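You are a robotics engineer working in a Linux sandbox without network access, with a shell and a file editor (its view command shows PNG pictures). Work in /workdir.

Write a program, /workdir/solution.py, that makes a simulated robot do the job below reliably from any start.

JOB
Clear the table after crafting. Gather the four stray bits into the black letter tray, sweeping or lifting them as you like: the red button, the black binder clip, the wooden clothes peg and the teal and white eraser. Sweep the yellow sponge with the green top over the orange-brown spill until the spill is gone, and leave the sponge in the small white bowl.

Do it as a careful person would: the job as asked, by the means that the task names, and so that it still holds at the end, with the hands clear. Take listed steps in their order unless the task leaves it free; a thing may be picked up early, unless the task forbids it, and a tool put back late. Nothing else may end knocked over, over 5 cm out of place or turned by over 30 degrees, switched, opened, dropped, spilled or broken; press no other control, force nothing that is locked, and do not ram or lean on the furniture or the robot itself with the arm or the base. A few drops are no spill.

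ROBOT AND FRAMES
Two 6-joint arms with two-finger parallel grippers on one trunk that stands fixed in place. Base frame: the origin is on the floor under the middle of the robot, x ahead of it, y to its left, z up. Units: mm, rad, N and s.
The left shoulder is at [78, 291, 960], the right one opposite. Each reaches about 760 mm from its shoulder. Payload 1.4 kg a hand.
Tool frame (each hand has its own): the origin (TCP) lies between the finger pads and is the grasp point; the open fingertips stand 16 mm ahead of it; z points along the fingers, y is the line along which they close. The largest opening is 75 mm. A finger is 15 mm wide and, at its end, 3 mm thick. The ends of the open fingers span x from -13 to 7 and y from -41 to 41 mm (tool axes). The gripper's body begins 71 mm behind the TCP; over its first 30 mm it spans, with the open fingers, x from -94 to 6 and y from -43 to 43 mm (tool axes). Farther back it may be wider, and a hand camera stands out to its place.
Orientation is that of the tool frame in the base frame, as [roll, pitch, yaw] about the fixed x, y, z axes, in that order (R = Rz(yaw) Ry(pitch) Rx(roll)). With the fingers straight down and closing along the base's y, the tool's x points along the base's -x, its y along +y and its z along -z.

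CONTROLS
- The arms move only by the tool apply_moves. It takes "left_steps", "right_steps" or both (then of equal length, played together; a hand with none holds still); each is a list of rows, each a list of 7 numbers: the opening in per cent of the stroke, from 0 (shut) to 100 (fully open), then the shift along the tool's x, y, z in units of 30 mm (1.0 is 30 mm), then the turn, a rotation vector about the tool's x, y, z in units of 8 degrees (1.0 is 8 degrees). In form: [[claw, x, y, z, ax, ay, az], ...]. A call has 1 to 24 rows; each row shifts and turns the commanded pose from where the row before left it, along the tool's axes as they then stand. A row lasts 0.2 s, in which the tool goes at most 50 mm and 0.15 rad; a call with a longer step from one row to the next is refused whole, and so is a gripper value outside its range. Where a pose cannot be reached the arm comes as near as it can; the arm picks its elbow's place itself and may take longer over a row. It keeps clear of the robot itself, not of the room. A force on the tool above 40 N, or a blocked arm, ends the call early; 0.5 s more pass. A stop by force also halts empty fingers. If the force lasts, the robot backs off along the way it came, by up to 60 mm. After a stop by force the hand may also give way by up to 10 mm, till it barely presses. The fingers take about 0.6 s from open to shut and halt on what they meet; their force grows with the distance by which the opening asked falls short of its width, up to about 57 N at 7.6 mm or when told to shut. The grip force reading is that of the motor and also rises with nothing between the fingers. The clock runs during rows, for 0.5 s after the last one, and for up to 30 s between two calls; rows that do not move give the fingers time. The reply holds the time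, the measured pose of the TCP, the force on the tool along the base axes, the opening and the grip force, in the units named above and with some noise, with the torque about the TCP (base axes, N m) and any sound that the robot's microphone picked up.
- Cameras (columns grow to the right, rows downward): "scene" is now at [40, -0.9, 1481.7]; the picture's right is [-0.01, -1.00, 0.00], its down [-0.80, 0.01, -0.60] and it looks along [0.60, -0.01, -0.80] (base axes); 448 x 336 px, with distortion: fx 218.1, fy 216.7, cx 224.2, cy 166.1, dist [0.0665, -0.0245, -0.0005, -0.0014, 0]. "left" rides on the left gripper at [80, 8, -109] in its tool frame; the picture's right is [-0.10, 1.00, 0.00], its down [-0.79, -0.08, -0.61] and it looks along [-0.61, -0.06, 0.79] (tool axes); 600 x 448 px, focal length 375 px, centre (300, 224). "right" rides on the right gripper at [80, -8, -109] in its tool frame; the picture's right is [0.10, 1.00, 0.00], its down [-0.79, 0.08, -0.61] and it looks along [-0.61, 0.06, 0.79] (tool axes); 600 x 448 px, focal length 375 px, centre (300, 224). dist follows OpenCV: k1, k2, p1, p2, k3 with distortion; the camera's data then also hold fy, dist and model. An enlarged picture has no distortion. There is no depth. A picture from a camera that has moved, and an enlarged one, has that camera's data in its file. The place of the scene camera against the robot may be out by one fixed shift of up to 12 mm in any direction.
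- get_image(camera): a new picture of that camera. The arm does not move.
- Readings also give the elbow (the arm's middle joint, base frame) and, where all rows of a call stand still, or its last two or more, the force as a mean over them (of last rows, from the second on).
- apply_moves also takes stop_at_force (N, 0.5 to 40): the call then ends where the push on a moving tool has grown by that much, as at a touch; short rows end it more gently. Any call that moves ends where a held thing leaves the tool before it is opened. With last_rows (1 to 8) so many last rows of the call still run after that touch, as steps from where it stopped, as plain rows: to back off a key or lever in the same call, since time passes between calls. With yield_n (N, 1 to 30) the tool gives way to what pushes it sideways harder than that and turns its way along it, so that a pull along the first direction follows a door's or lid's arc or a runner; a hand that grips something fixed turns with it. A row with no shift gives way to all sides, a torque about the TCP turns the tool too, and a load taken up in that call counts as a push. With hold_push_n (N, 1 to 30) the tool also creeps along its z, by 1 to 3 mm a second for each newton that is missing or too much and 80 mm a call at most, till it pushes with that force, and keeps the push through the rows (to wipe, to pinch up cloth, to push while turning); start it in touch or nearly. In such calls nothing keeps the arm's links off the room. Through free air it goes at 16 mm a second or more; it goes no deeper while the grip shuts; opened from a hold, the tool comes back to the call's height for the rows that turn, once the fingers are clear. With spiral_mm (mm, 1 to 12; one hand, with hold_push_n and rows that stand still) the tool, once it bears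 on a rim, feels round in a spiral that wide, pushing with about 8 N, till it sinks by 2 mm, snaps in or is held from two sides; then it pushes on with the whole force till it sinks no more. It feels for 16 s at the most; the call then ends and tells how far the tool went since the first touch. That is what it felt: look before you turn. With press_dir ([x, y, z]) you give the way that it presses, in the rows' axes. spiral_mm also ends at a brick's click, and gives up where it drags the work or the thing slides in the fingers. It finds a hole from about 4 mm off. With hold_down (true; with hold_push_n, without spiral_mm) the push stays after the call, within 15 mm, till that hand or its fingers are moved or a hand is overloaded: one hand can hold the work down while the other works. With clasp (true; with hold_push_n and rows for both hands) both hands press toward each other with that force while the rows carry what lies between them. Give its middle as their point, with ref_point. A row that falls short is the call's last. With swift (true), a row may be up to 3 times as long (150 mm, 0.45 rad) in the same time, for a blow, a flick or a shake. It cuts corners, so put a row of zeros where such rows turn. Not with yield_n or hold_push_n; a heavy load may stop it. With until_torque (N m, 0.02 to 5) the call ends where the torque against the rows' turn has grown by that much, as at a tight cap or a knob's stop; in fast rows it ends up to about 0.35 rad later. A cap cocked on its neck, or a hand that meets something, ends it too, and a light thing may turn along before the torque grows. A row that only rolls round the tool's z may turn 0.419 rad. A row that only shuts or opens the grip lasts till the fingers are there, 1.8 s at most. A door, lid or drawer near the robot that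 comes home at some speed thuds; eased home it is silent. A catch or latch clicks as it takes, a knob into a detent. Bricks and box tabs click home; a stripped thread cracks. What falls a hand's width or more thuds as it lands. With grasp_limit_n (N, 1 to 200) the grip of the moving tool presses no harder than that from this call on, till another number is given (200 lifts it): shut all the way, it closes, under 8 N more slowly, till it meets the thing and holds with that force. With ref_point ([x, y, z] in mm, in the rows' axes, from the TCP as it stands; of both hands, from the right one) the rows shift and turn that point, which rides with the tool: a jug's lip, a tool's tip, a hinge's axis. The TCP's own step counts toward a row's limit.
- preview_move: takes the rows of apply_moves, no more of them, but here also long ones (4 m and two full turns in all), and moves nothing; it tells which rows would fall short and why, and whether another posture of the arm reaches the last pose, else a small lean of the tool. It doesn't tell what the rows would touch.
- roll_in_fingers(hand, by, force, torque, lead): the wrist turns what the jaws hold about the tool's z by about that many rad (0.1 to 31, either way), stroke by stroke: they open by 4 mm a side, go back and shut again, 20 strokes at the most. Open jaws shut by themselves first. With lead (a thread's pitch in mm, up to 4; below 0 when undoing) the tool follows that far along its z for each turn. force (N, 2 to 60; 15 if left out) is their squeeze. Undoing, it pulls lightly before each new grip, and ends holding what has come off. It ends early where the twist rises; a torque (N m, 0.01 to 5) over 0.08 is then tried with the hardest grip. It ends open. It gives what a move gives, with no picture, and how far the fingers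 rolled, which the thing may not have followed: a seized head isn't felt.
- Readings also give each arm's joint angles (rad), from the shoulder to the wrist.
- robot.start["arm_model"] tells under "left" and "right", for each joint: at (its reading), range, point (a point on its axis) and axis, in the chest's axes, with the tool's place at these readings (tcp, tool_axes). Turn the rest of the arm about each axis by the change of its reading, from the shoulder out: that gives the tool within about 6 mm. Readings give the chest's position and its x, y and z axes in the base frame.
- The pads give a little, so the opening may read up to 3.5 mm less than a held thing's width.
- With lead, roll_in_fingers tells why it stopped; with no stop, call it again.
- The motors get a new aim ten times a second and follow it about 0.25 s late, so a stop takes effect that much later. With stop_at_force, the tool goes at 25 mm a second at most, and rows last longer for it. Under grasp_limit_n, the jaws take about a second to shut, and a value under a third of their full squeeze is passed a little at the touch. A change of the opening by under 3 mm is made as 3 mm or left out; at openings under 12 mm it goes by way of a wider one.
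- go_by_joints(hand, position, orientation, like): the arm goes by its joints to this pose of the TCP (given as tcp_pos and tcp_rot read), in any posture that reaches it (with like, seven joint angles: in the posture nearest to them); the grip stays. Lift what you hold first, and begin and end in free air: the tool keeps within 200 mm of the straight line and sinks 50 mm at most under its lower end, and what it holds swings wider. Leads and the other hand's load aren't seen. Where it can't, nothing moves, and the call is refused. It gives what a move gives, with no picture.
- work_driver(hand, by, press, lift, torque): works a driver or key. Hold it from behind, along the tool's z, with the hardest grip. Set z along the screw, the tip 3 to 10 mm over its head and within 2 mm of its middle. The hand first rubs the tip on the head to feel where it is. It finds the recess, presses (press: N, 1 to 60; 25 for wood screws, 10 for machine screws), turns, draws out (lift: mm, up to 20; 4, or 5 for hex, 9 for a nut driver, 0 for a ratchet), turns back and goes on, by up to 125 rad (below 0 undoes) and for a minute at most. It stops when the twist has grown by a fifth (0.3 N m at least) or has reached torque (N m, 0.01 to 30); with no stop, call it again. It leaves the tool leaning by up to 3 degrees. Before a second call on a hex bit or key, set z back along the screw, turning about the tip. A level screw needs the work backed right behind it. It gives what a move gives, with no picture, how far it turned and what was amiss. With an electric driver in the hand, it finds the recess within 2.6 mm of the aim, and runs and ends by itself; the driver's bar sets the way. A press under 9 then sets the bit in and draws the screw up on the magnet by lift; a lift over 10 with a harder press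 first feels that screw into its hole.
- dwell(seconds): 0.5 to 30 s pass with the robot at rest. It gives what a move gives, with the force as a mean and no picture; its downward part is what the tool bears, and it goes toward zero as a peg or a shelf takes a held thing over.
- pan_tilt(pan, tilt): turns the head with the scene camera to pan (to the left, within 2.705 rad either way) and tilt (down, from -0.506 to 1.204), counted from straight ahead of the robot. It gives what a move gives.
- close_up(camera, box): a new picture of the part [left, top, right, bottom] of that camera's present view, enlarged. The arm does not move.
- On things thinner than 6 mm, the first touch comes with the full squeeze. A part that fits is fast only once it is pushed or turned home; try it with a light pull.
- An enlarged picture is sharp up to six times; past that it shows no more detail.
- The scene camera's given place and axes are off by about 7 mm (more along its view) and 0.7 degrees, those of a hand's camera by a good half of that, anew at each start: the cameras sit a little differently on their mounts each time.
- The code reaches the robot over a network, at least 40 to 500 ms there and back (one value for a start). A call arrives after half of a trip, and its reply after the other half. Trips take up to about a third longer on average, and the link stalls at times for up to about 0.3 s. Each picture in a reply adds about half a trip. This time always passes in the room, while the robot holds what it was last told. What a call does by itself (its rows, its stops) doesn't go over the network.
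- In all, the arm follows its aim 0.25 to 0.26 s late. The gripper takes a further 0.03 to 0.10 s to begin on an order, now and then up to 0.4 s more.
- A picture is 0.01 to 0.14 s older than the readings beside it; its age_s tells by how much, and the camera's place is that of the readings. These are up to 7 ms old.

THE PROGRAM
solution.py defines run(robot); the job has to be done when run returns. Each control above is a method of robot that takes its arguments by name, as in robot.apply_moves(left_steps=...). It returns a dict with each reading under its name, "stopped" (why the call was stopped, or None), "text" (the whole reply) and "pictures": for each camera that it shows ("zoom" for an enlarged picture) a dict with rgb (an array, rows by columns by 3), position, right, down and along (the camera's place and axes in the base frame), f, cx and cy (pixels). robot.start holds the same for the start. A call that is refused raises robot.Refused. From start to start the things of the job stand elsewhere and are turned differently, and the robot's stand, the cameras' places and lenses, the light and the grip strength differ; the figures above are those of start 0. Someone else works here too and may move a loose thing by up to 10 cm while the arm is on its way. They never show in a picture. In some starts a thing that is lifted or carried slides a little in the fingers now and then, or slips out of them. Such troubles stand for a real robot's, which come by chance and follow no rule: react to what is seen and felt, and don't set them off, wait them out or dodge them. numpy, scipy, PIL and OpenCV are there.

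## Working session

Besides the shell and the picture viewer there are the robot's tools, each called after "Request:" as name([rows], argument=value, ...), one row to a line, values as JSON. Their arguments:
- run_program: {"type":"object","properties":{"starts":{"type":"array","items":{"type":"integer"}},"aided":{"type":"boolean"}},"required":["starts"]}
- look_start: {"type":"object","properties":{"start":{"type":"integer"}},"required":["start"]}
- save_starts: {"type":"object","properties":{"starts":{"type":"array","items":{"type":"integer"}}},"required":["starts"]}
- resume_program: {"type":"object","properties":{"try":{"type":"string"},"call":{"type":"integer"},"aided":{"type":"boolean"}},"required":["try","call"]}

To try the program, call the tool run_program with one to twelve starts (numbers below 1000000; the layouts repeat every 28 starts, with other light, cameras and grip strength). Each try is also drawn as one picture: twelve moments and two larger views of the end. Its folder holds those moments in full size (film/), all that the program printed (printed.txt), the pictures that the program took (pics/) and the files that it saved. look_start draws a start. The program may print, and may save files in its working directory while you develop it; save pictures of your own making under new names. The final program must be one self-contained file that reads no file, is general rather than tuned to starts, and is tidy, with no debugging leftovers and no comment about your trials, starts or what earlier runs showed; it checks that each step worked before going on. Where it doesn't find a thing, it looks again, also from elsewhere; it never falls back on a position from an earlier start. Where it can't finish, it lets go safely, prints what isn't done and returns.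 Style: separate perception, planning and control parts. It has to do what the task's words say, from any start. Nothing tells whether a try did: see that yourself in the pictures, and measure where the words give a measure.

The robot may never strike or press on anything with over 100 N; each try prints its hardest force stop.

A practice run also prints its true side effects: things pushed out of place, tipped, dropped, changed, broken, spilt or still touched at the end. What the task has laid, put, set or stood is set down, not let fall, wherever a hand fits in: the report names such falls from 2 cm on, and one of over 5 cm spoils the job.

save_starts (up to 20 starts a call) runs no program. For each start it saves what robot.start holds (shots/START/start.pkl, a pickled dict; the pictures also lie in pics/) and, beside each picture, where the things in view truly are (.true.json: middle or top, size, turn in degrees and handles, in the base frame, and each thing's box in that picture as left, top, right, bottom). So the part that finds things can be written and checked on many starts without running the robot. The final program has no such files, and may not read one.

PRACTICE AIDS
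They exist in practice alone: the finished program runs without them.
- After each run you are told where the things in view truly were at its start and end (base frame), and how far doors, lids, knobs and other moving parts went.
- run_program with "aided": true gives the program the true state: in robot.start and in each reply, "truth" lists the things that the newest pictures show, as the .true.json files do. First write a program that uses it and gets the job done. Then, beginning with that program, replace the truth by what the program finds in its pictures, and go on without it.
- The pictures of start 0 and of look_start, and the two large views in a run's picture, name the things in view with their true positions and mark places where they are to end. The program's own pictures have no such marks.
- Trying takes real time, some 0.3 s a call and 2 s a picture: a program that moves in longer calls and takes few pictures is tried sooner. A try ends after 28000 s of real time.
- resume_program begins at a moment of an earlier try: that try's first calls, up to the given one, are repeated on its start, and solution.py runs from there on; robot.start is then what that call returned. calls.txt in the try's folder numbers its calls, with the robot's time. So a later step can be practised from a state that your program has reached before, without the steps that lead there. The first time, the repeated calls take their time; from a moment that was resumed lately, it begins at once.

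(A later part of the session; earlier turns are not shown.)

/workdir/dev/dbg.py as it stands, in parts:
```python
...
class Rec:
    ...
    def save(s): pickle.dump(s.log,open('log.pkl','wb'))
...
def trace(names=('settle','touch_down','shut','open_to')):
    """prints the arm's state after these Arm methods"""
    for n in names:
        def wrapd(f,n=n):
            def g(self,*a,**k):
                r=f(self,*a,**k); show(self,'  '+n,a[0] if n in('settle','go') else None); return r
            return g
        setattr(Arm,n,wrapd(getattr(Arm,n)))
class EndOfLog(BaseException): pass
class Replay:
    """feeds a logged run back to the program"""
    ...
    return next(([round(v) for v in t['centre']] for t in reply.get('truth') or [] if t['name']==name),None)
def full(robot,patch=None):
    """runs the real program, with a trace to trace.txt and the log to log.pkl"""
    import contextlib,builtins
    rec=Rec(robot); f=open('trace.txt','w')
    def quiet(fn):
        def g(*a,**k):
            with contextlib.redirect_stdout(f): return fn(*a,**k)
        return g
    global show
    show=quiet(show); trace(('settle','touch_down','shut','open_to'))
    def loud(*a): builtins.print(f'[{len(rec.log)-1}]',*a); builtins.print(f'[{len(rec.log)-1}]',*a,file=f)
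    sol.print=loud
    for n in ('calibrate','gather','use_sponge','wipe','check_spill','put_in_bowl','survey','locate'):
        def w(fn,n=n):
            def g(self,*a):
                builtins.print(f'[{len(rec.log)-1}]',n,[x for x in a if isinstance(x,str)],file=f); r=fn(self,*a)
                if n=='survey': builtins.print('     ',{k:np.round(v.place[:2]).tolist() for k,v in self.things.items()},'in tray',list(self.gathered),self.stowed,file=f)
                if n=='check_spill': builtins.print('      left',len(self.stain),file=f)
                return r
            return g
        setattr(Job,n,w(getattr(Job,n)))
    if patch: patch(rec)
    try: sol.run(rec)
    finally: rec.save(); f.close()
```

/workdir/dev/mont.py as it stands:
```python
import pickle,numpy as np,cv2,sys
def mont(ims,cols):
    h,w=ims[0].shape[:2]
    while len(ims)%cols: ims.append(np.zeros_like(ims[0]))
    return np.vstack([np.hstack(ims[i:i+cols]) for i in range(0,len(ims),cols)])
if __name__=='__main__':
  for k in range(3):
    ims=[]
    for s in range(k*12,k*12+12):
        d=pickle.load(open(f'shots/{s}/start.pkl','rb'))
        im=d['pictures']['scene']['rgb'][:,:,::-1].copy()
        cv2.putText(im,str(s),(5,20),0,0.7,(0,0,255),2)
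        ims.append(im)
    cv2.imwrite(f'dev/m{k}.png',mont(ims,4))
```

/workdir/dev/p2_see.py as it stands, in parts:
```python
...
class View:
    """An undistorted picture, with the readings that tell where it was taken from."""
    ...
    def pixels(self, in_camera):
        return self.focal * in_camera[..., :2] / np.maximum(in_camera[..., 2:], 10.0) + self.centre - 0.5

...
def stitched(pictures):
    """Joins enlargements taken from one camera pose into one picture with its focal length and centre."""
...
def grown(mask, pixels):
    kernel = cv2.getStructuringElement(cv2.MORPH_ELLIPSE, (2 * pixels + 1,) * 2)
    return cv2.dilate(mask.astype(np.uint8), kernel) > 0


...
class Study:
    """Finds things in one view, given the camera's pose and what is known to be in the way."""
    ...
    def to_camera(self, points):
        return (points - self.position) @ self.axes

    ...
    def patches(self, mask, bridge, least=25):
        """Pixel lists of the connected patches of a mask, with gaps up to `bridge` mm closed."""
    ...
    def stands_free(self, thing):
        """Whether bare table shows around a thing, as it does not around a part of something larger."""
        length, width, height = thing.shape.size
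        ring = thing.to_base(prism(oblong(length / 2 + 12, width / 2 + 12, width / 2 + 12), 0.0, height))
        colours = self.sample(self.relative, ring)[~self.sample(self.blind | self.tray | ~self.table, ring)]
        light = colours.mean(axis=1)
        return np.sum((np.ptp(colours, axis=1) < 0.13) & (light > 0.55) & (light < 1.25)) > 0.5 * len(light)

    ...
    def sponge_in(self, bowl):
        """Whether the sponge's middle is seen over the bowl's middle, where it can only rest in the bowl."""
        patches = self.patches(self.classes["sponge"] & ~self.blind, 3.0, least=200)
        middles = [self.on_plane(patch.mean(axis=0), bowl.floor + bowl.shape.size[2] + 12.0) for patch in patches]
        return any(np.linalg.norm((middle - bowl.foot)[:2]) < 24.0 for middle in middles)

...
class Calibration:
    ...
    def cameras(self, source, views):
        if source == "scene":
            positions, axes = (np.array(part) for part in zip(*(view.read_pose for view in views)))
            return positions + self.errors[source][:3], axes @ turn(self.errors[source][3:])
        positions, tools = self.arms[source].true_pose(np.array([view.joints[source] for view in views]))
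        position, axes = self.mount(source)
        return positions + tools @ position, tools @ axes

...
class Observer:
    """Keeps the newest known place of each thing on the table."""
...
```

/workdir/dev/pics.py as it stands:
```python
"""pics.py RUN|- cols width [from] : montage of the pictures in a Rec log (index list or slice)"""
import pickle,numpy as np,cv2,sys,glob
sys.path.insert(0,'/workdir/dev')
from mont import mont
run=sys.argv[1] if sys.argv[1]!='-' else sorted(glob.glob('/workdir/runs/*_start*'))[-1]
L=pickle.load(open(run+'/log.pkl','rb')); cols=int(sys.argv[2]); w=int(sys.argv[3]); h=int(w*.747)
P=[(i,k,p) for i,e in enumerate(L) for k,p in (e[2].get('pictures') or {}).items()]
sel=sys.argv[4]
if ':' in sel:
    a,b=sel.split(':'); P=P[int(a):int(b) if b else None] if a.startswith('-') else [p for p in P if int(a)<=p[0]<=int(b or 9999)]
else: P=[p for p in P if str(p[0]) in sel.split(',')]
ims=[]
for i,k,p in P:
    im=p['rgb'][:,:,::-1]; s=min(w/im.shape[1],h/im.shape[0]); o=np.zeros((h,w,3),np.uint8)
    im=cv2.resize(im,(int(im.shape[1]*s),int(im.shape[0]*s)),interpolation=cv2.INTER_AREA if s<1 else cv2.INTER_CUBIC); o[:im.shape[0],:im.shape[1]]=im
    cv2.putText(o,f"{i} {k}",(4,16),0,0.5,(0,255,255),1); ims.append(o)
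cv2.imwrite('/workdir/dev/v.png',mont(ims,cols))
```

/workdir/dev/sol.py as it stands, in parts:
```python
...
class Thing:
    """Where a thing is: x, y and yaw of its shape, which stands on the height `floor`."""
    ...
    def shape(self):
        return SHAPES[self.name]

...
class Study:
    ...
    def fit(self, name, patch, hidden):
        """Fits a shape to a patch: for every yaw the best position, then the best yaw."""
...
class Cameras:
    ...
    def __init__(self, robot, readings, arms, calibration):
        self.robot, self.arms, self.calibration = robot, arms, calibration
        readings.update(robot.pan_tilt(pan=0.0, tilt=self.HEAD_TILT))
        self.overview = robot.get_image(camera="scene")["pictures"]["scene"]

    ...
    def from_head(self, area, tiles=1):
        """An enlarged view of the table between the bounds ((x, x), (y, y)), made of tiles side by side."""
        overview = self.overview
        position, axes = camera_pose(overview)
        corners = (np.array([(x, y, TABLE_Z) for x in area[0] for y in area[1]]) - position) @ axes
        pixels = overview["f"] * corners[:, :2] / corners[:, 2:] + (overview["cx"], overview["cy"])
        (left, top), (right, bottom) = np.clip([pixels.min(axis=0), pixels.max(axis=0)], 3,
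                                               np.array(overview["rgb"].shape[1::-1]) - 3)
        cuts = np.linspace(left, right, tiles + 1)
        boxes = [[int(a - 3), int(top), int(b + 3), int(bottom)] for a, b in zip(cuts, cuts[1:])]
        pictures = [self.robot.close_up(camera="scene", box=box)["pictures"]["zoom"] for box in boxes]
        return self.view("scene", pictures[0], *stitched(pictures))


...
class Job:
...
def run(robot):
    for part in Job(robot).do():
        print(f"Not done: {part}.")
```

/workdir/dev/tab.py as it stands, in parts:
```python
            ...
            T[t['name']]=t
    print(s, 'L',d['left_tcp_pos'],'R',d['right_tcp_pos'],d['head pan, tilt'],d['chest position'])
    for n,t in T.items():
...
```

View /workdir/dev/v.png

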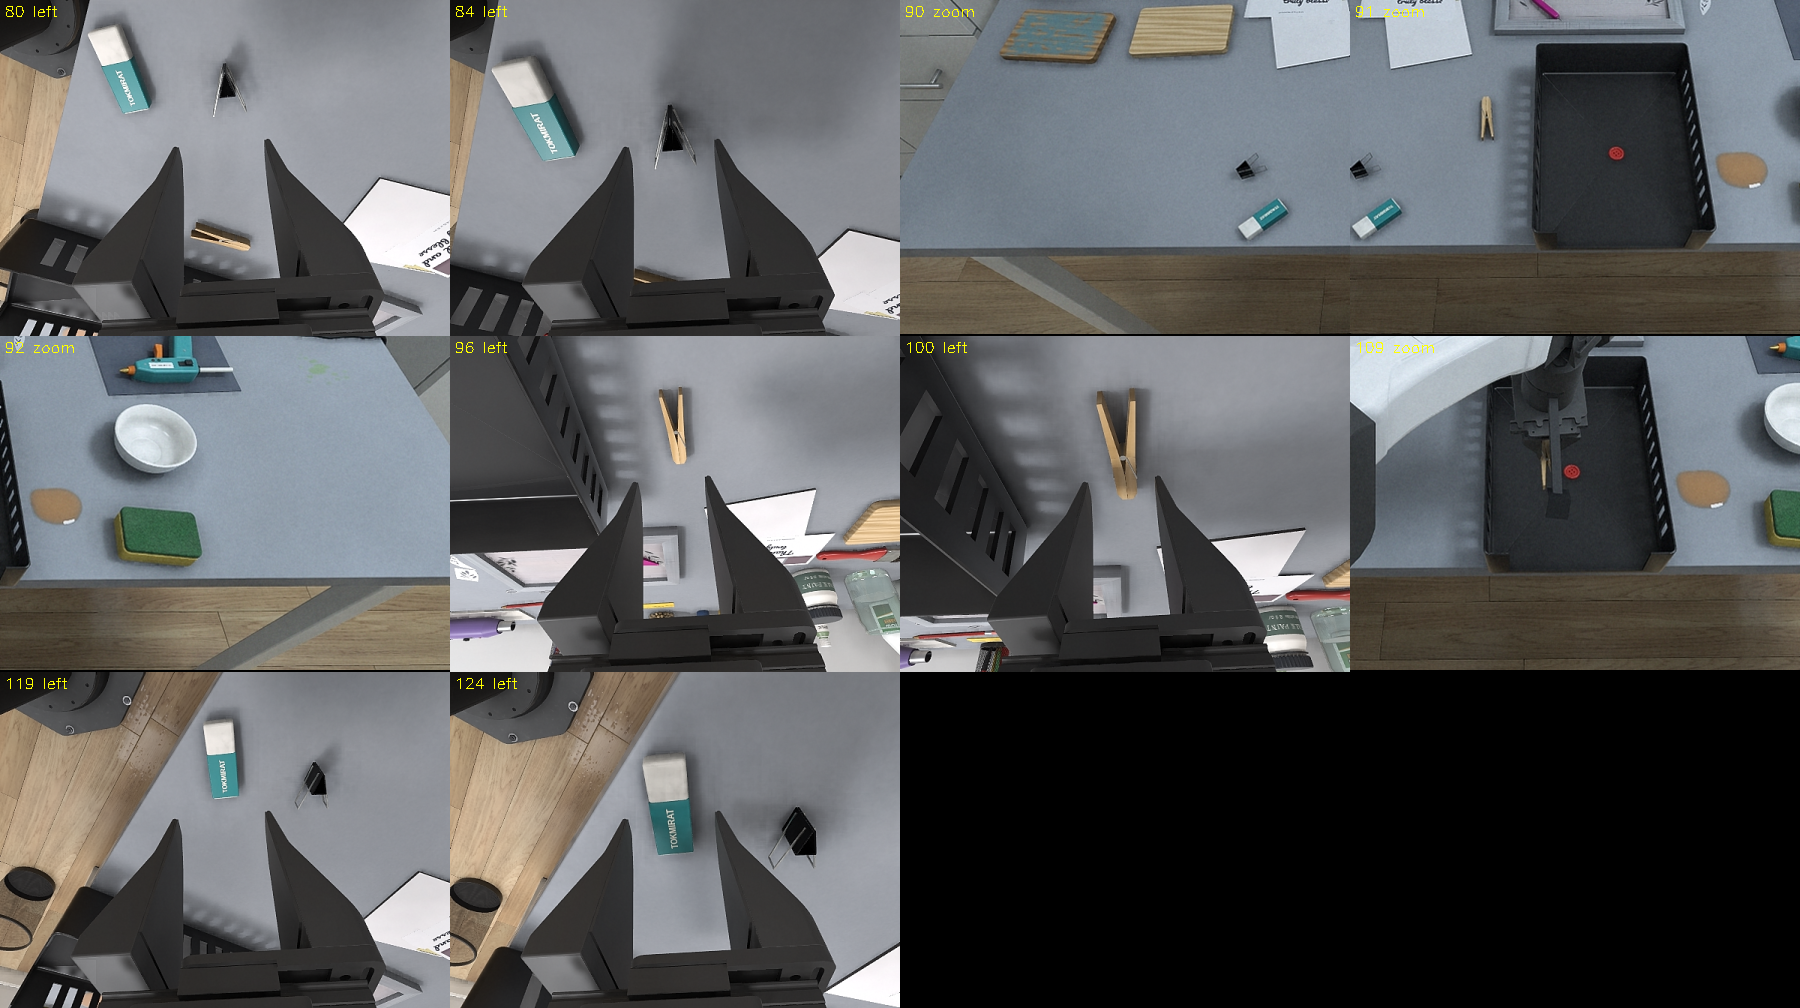

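```bash
cd /workdir/dev; python pics.py ../runs/017_start3 4 450 80:150; python - <<'EOF'
import pickle
L=pickle.load(open('../runs/017_start3/log.pkl','rb')); last=None
for i,e in enumerate(L[:150]):
    r=e[2]
    if 'clock' in r: c=r['clock']; p=r['left_tcp_pos']
    for t in r.get('truth') or []:
        if t['name']=='binder clip' and t['centre']!=last: last=t['centre']; print(i,e[0],c,p,t)
EOF
```

```text
0 start 0.0 [275.4, 451.5, 1014.9] {'name': 'binder clip', 'centre': [356.0, 204.0, 772.0], 'size': [35.0, 13.0, 25.0], 'yaw': -46.0, 'tilt': 0, 'foot_top_z': [760.0, 785.0]}
85 apply_moves 162.2 [370.3, 201.6, 812.0] {'name': 'binder clip', 'centre': [416.0, 247.0, 774.0], 'size': [35.0, 13.0, 25.0], 'yaw': -63.0, 'tilt': 90, 'foot_top_z': [763.0, 786.0]}
```

View /workdir/dev/v.png

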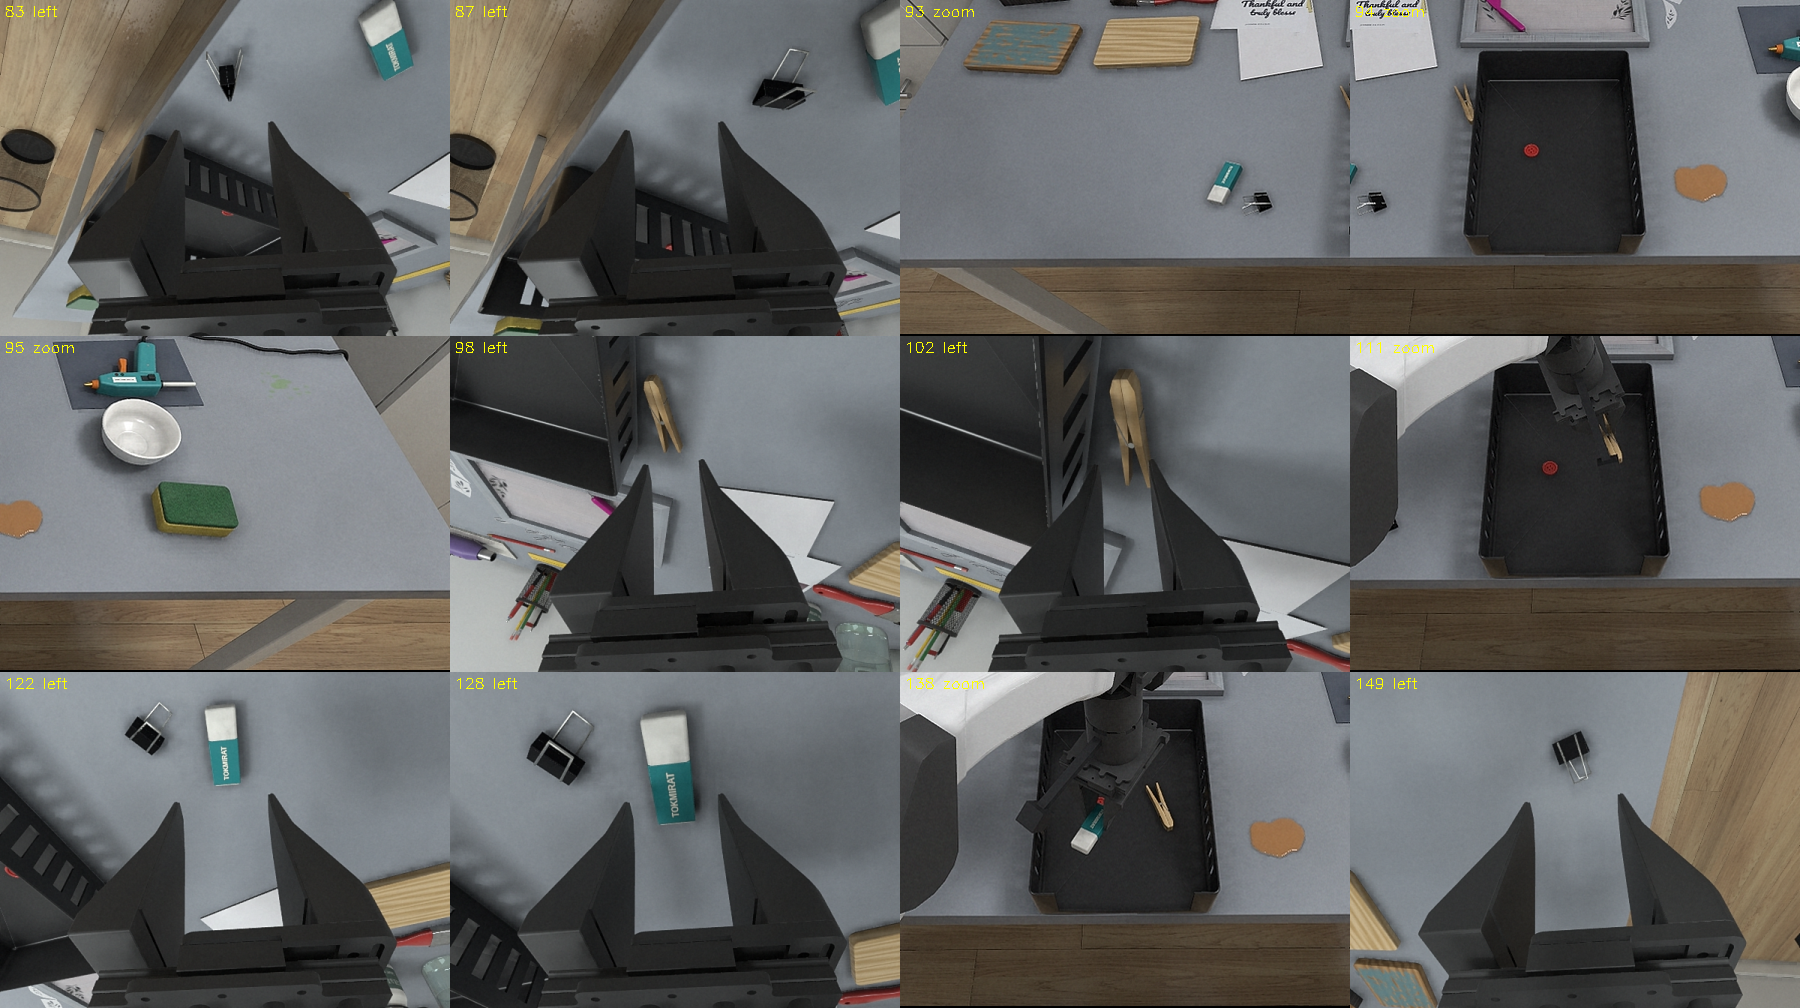

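```bash
cd /workdir/dev; python - <<'EOF'
s=open('dbg.py').read()
s=s.replace("def full(robot,patch=None):","def full(robot,patch=None,out='.'):").replace("open('trace.txt','w')","open(out+'/trace.txt','w')")
s=s.replace('''    if patch: patch(rec)
    try: sol.run(rec)
    finally: rec.save(); f.close()''','''    views={}; old=Observer.study
    def study(self,view):
        st=old(self,view); k=len(rec.log)-1; tray=self.things.get('tray')
        truth=next((e[2]['truth'] for e in rec.log[::-1] if e[2].get('truth')),None)
        views[k]=dict(k=k,view={**vars(view),'rgb':cv2.imencode('.png',np.round(view.rgb).astype(np.uint8))[1]},camera=(st.position,st.axes),edge=self.table_edge,
                      blind=np.packbits(st.blind),tray=None if tray is None else tray.place.copy(),slack=st.slack,truth=truth,things={n:t.place.copy() for n,t in self.things.items()})
        return st
    Observer.study=study
    if patch: patch(rec)
    try: sol.run(rec)
    finally:
        f.close(); pickle.dump(views,open(out+'/views.pkl','wb'))
        if out=='.': rec.save()
def load_views(run): return pickle.load(open(run+'/views.pkl','rb'))
def restudy(v):
    view=View(**{**v['view'],'rgb':cv2.imdecode(v['view']['rgb'],1)}); h,w=view.rgb.shape[:2]
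    tray=None if v['tray'] is None else Thing('tray',v['tray'])
    return Study(view,v['camera'],v['edge'],np.unpackbits(v['blind'])[:h*w].reshape(h,w)>0,tray,v['slack'])
TRUE_NAMES={'button':'button','clip':'binder clip','peg':'clothes peg','eraser':'eraser','sponge':'sponge','bowl':'small bowl','tray':'letter tray'}''')
open('dbg.py','w').write(s)
EOF
cat > dump.py <<'EOF'
import sys,dbg
try: dbg.full(dbg.Replay(sys.argv[1],int(sys.argv[2])),out=sys.argv[1])
except dbg.EndOfLog as e: print('end',e)
EOF
(python dump.py ../runs/017_start1 480 | tail -1 &  python dump.py ../runs/017_start3 330 | tail -1; wait); ls -la ../runs/017_start*/views.pkl
cat > t1.py <<'EOF'
from dbg import *
V=load_views('../runs/017_start1'); print(list(V))
ims=[]
for k in (80,84):
    st=restudy(V[k]); m=st.classes['black']&~st.blind
    for p in st.patches(m,3.0):
        f=st.fit('clip',p,grown(st.blind|st.tray|~st.table,2)); print(k,len(p),p.mean(0),f and (f.misfit,f.thing.place,st.stands_free(f.thing)))
    im=st.view.rgb.copy(); im2=im.copy(); im2[m]=(255,0,0); ims.append(np.hstack([im[60:260,220:380],im2[60:260,220:380]]))
cv2.imwrite('v.png',cv2.resize(np.hstack(ims)[...,::-1],None,fx=2.5,fy=2.5,interpolation=cv2.INTER_NEAREST))
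EOF
python t1.py
```

```text
[63] Setback: the button is not where it was seen.
end (332, 'apply_moves')
-rw-r--r-- 1 agent agent 22271024 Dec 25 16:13 ../runs/017_start1/views.pkl
-rw-r--r-- 1 agent agent  7603488 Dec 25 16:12 ../runs/017_start3/views.pkl
[7, 9, 13, 15, 17, 21, 23, 27, 30, 32, 35, 37, 40, 43, 45, 49, 52, 55, 60, 70, 80, 84, 92, 96, 100, 109, 119, 124, 147, 150, 155, 163, 166, 170, 193, 196, 200, 208, 211, 216, 238, 241, 245, 253, 256, 262, 285, 288, 292, 300, 303, 307, 329]
80 432 [62.3 17.4] None
80 667 [104.5  27.9] None
80 697 [185.2  87.3] None
80 358 [13.4 55.7] None
80 621 [302.9 111. ] (np.float64(0.43227641228258), array([452.3, 269.2,   2.2]), np.True_)
80 74 [82.6 95.4] None
80 230 [519.6 255.3] None
80 7433 [ 52.4 337.5] None
80 127 [297.7 307.6] None
80 172 [270.3 363.4] None
80 31 [  5.1 379.8] None
84 3954 [29.3 34. ] None
84 1253 [146.2 133.8] None
84 1130 [297.5 172.5] None
84 295 [539.4 317.7] None
84 2516 [ 29.9 373.6] None
84 38 [268.4 363.8] NoneTraceback (most recent call last):
  File "/workdir/dev/dump.py", line 2, in <module>
    try: dbg.full(dbg.Replay(sys.argv[1],int(sys.argv[2])),out=sys.argv[1])
         ~~~~~~~~^^^^^^^^^^^^^^^^^^^^^^^^^^^^^^^^^^^^^^^^^^^^^^^^^^^^^^^^^^
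  File "/workdir/dev/dbg.py", line 79, in full
    try: sol.run(rec)
         ~~~~~~~^^^^^
  File "/workdir/dev/sol.py", line 1453, in run
    for part in Job(robot).do():
                ~~~~~~~~~~~~~^^
  File "/workdir/dev/sol.py", line 1177, in do
    self.gather_bits()
    ~~~~~~~~~~~~~~~~^^
  File "/workdir/dev/sol.py", line 1389, in gather_bits
    if self.attempt(self.gather, name) and len(left) == 1:
       ~~~~~~~~~~~~^^^^^^^^^^^^^^^^^^^
  File "/workdir/dev/sol.py", line 1206, in attempt
    remedy(arm)
    ~~~~~~^^^^^
  File "/workdir/dev/sol.py", line 1244, in let_go
    arm.open_to(max(self.grasp.opening, arm.gap + 10.0))
                    ^^^^^^^^^^^^^^^^^^
AttributeError: 'NoneType' object has no attribute 'opening'
```

View /workdir/dev/v.png

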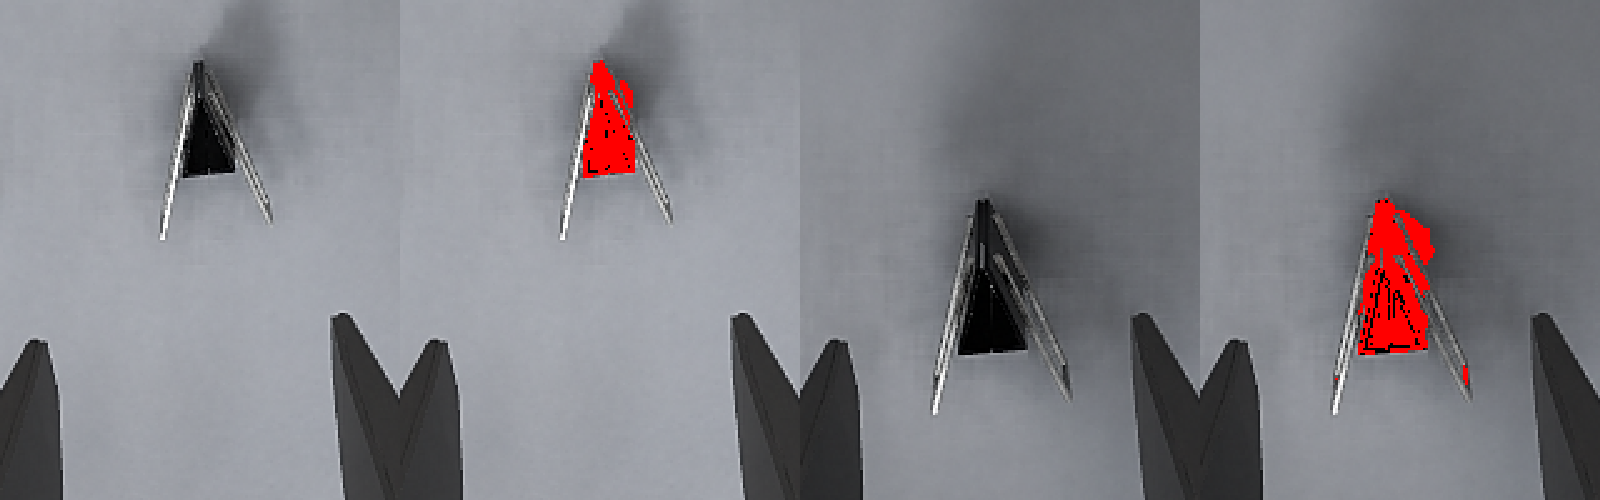

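```bash
cd /workdir/dev; cat > dump.py <<'EOF'
"""rebuilds views.pkl of a logged run: replays the calibration, then turns every later picture into a view"""
import sys,dbg
from dbg import *
run=sys.argv[1]; rp=Replay(run)
def patch(rec):
    def rest(job):
        L=rp.log; k=rp.k+1; rd=job.arms['left'].readings
        while k<min(len(L),int(sys.argv[2])):
            n,kw,r=L[k]; rec.log[:]=L[:k+1]
            if 'clock' in r: rd.update(r)
            if n=='get_image':
                s=kw['camera']; p=r['pictures'][s]; job.observer.study(job.cameras.view(s,p,p['rgb'],p['f'],(p['cx'],p['cy'])))
            if n=='close_up':
                P=[r['pictures']['zoom']]
                while k+1<len(L) and L[k+1][0]=='close_up' and len(P)<3: k+=1; P.append(L[k][2]['pictures']['zoom'])
                rec.log[:]=L[:k+1]; job.observer.study(job.cameras.view('scene',P[0],*stitched(P)))
            k+=1
        raise EndOfLog()
    Job.gather_bits=rest
try: dbg.full(rp,patch,out=run)
except EndOfLog as e: print('end',e)
EOF
(python dump.py ../runs/017_start1 530 | tail -1 &  python dump.py ../runs/017_start3 330 | tail -1; wait); python - <<'EOF'
from dbg import *
for r in ('017_start1','017_start3'):
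    V=load_views('../runs/'+r); print([(k,v['view']['source'][0]) for k,v in V.items()])
V=load_views('../runs/017_start3'); ims=[]
for k in (87,122,128,149,158,167):
    v=V[k]; st=restudy(v); c=[t for t in v['truth'] if t['name']=='binder clip'][0]['centre']
    p=st.view.pixels(st.to_camera(np.array(c)+[-6,2,0])).astype(int); im=np.pad(st.view.rgb,((70,70),(70,70),(0,0)))[p[1]:p[1]+140,p[0]:p[0]+140]; ims.append(im)
cv2.imwrite('v.png',cv2.resize(np.vstack([np.hstack(ims[:3]),np.hstack(ims[3:])])[...,::-1],None,fx=3,fy=3,interpolation=cv2.INTER_CUBIC))
print([t for t in V[128]['truth'] if 'clip' in t['name']])
EOF
```

```text
end 
end 
[(7, 's'), (9, 'l'), (13, 'l'), (15, 'l'), (17, 'l'), (21, 'l'), (23, 'l'), (27, 's'), (30, 's'), (32, 'r'), (35, 'r'), (37, 'r'), (40, 'r'), (43, 'r'), (45, 'r'), (49, 's'), (52, 's'), (55, 'l'), (60, 'l'), (70, 's'), (80, 'l'), (84, 'l'), (92, 's'), (96, 'l'), (100, 'l'), (109, 's'), (119, 'l'), (124, 'l'), (147, 's'), (150, 'l'), (155, 'l'), (163, 's'), (166, 'l'), (170, 'l'), (193, 's'), (196, 'l'), (200, 'l'), (208, 's'), (211, 'l'), (216, 'l'), (238, 's'), (241, 'l'), (245, 'l'), (253, 's'), (256, 'l'), (262, 'l'), (285, 's'), (288, 'l'), (292, 'l'), (300, 's'), (303, 'l'), (307, 'l'), (329, 's'), (332, 'r'), (336, 'r'), (395, 's'), (410, 's'), (413, 'r'), (418, 'r'), (426, 's'), (442, 's'), (445, 's'), (447, 'l'), (449, 'l'), (451, 'l'), (453, 'l'), (455, 'l'), (458, 'r'), (460, 'r'), (462, 'r'), (464, 'r'), (466, 'r'), (470, 's'), (472, 'l'), (474, 'l'), (476, 'l'), (478, 'l'), (480, 'l'), (483, 'r'), (485, 'r'), (490, 'r'), (493, 'r'), (496, 'r'), (500, 's'), (502, 'l'), (504, 'l'), (506, 'l'), (508, 'l'), (510, 'l'), (513, 'r'), (515, 'r'), (517, 'r'), (519, 'r'), (521, 'r'), (525, 's'), (528, 'l')]
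[(7, 's'), (10, 'l'), (13, 'l'), (15, 'l'), (17, 'l'), (21, 'l'), (23, 'l'), (28, 's'), (31, 's'), (33, 'r'), (37, 'r'), (40, 'r'), (42, 'r'), (45, 'r'), (47, 'r'), (51, 's'), (54, 's'), (57, 'l'), (63, 'l'), (73, 's'), (83, 'l'), (87, 'l'), (95, 's'), (98, 'l'), (102, 'l'), (111, 's'), (122, 'l'), (128, 'l'), (138, 's'), (149, 'l'), (155, 's'), (158, 'l'), (164, 's'), (167, 'l'), (173, 's'), (176, 'l'), (182, 's'), (185, 'r'), (190, 'r'), (194, 'r'), (257, 's'), (259, 's'), (274, 's'), (277, 's'), (279, 'l'), (281, 'l'), (285, 'r'), (288, 'r'), (293, 's'), (295, 'l'), (297, 'l'), (299, 'l'), (301, 'l'), (303, 'l'), (306, 'r'), (308, 'r'), (310, 'r'), (312, 'r'), (314, 'r'), (318, 's'), (320, 'l'), (322, 'l'), (326, 'r'), (331, 's')]
[{'name': 'binder clip', 'centre': [416.0, 247.0, 774.0], 'size': [35.0, 13.0, 25.0], 'yaw': -63.0, 'tilt': 90, 'foot_top_z': [763.0, 786.0]}, {'name': 'binder clip jaw', 'centre': [417.0, 244.0, 762.0], 'moves': 'turns', 'axis': [0.89, 0.46, 0.0], 'pivot': [416.0, 248.0, 767.0], 'now': -0.0, 'shut_open': [0.0, 40.0]}]
```

View /workdir/dev/v.png

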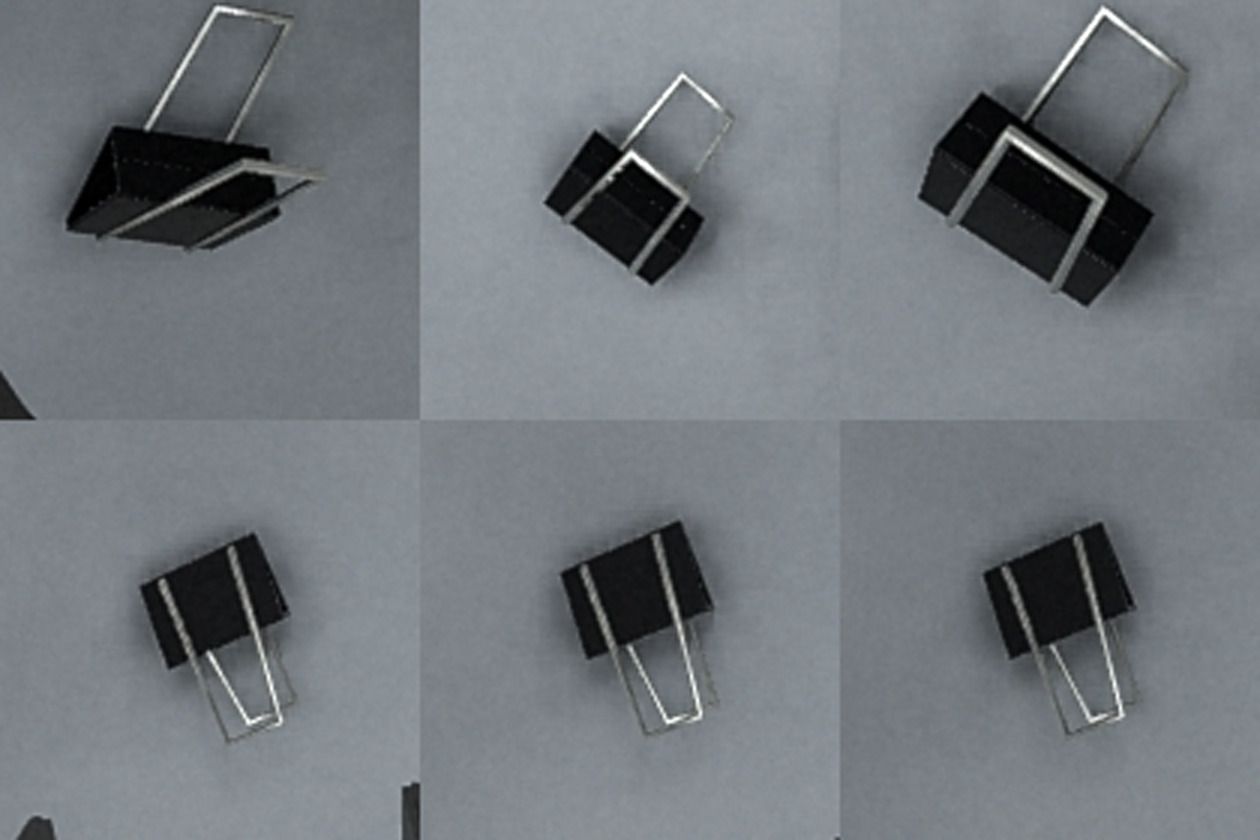

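```bash
cd /workdir/dev; cat > t1.py <<'EOF'
from dbg import *
ims=[]
for r,k in (('017_start1',442),('017_start3',274),('017_start1',426),('017_start3',259)):
    V=load_views('../runs/'+r); st=restudy(V[k]); m=st.classes['white']&~st.blind
    hidden=grown(st.blind|grown(st.classes['sponge'],2),2)
    c=[t for t in V[k]['truth'] if t['name']=='small bowl'][0]['centre']; q=st.view.pixels(st.to_camera(np.array(c))).astype(int)
    for p in st.patches(m,3.0):
        if np.linalg.norm(p.mean(0)-q)<90: f=st.fit('bowl',p,hidden); print(k,len(p),p.mean(0),f and (f.misfit,f.thing.place,f.trusted.sum()))
    print(c,st.sponge_in(Thing('bowl',V[k]['things']['bowl'])), V[k]['things']['bowl'])
    im=st.view.rgb.copy(); im2=im.copy(); im2[m]=(255,0,0); im2[st.classes['sponge']]=(0,0,255); im2[st.blind]=0
    ims.append(np.vstack([np.pad(i,((130,130),(130,130),(0,0)))[q[1]:q[1]+260,q[0]:q[0]+260] for i in (im,im2)]))
cv2.imwrite('v.png',cv2.resize(np.hstack(ims)[...,::-1],None,fx=1.4,fy=1.4))
L=pickle.load(open('../runs/017_start1/log.pkl','rb'))
for i in range(388,400): print(i,L[i][0],L[i][2].get('right_tcp_pos'),L[i][2].get('right_finger_gap'))
EOF
python t1.py
```

```text
442 138 [831.2  29.5] None
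442 185 [837.  123.4] None
[537.0, -395.0, 783.0] True [ 543.7 -390.7    4.7]
274 115 [791.9  43.9] None
274 94 [847.2  48. ] None
274 247 [807.9 108.7] None
[574.0, -391.0, 783.0] True [ 572.2 -386.2    1.6]
426 2340 [240.3 145.7] None
[537.0, -395.0, 783.0] True [ 543.7 -390.7    4.7]
259 50 [209.8  85. ] None
259 2096 [224.7 153.5] (np.float64(2.79495408735773), array([ 572. , -385.7,    2.1]), np.int64(18))
[574.0, -391.0, 783.0] True [ 572.2 -386.2    1.6]
388 apply_moves [498.7, -258.6, 785.6] 40.6
389 apply_moves [506.8, -258.3, 794.6] 40.6
390 apply_moves [509.4, -258.6, 809.6] 40.6
391 apply_moves [401.8, -255.1, 816.8] 40.6
392 apply_moves [403.1, -255.4, 872.9] 40.6
393 apply_moves [449.6, -411.2, 888.1] 40.5
394 apply_moves [462.9, -462.6, 882.8] 40.5
395 close_up None None
396 apply_moves [396.4, -370.8, 883.7] 40.5
397 apply_moves [393.6, -370.0, 833.2] 40.5
398 apply_moves [391.6, -369.0, 802.9] 40.5
399 apply_moves [390.7, -368.9, 795.0] 40.5
```

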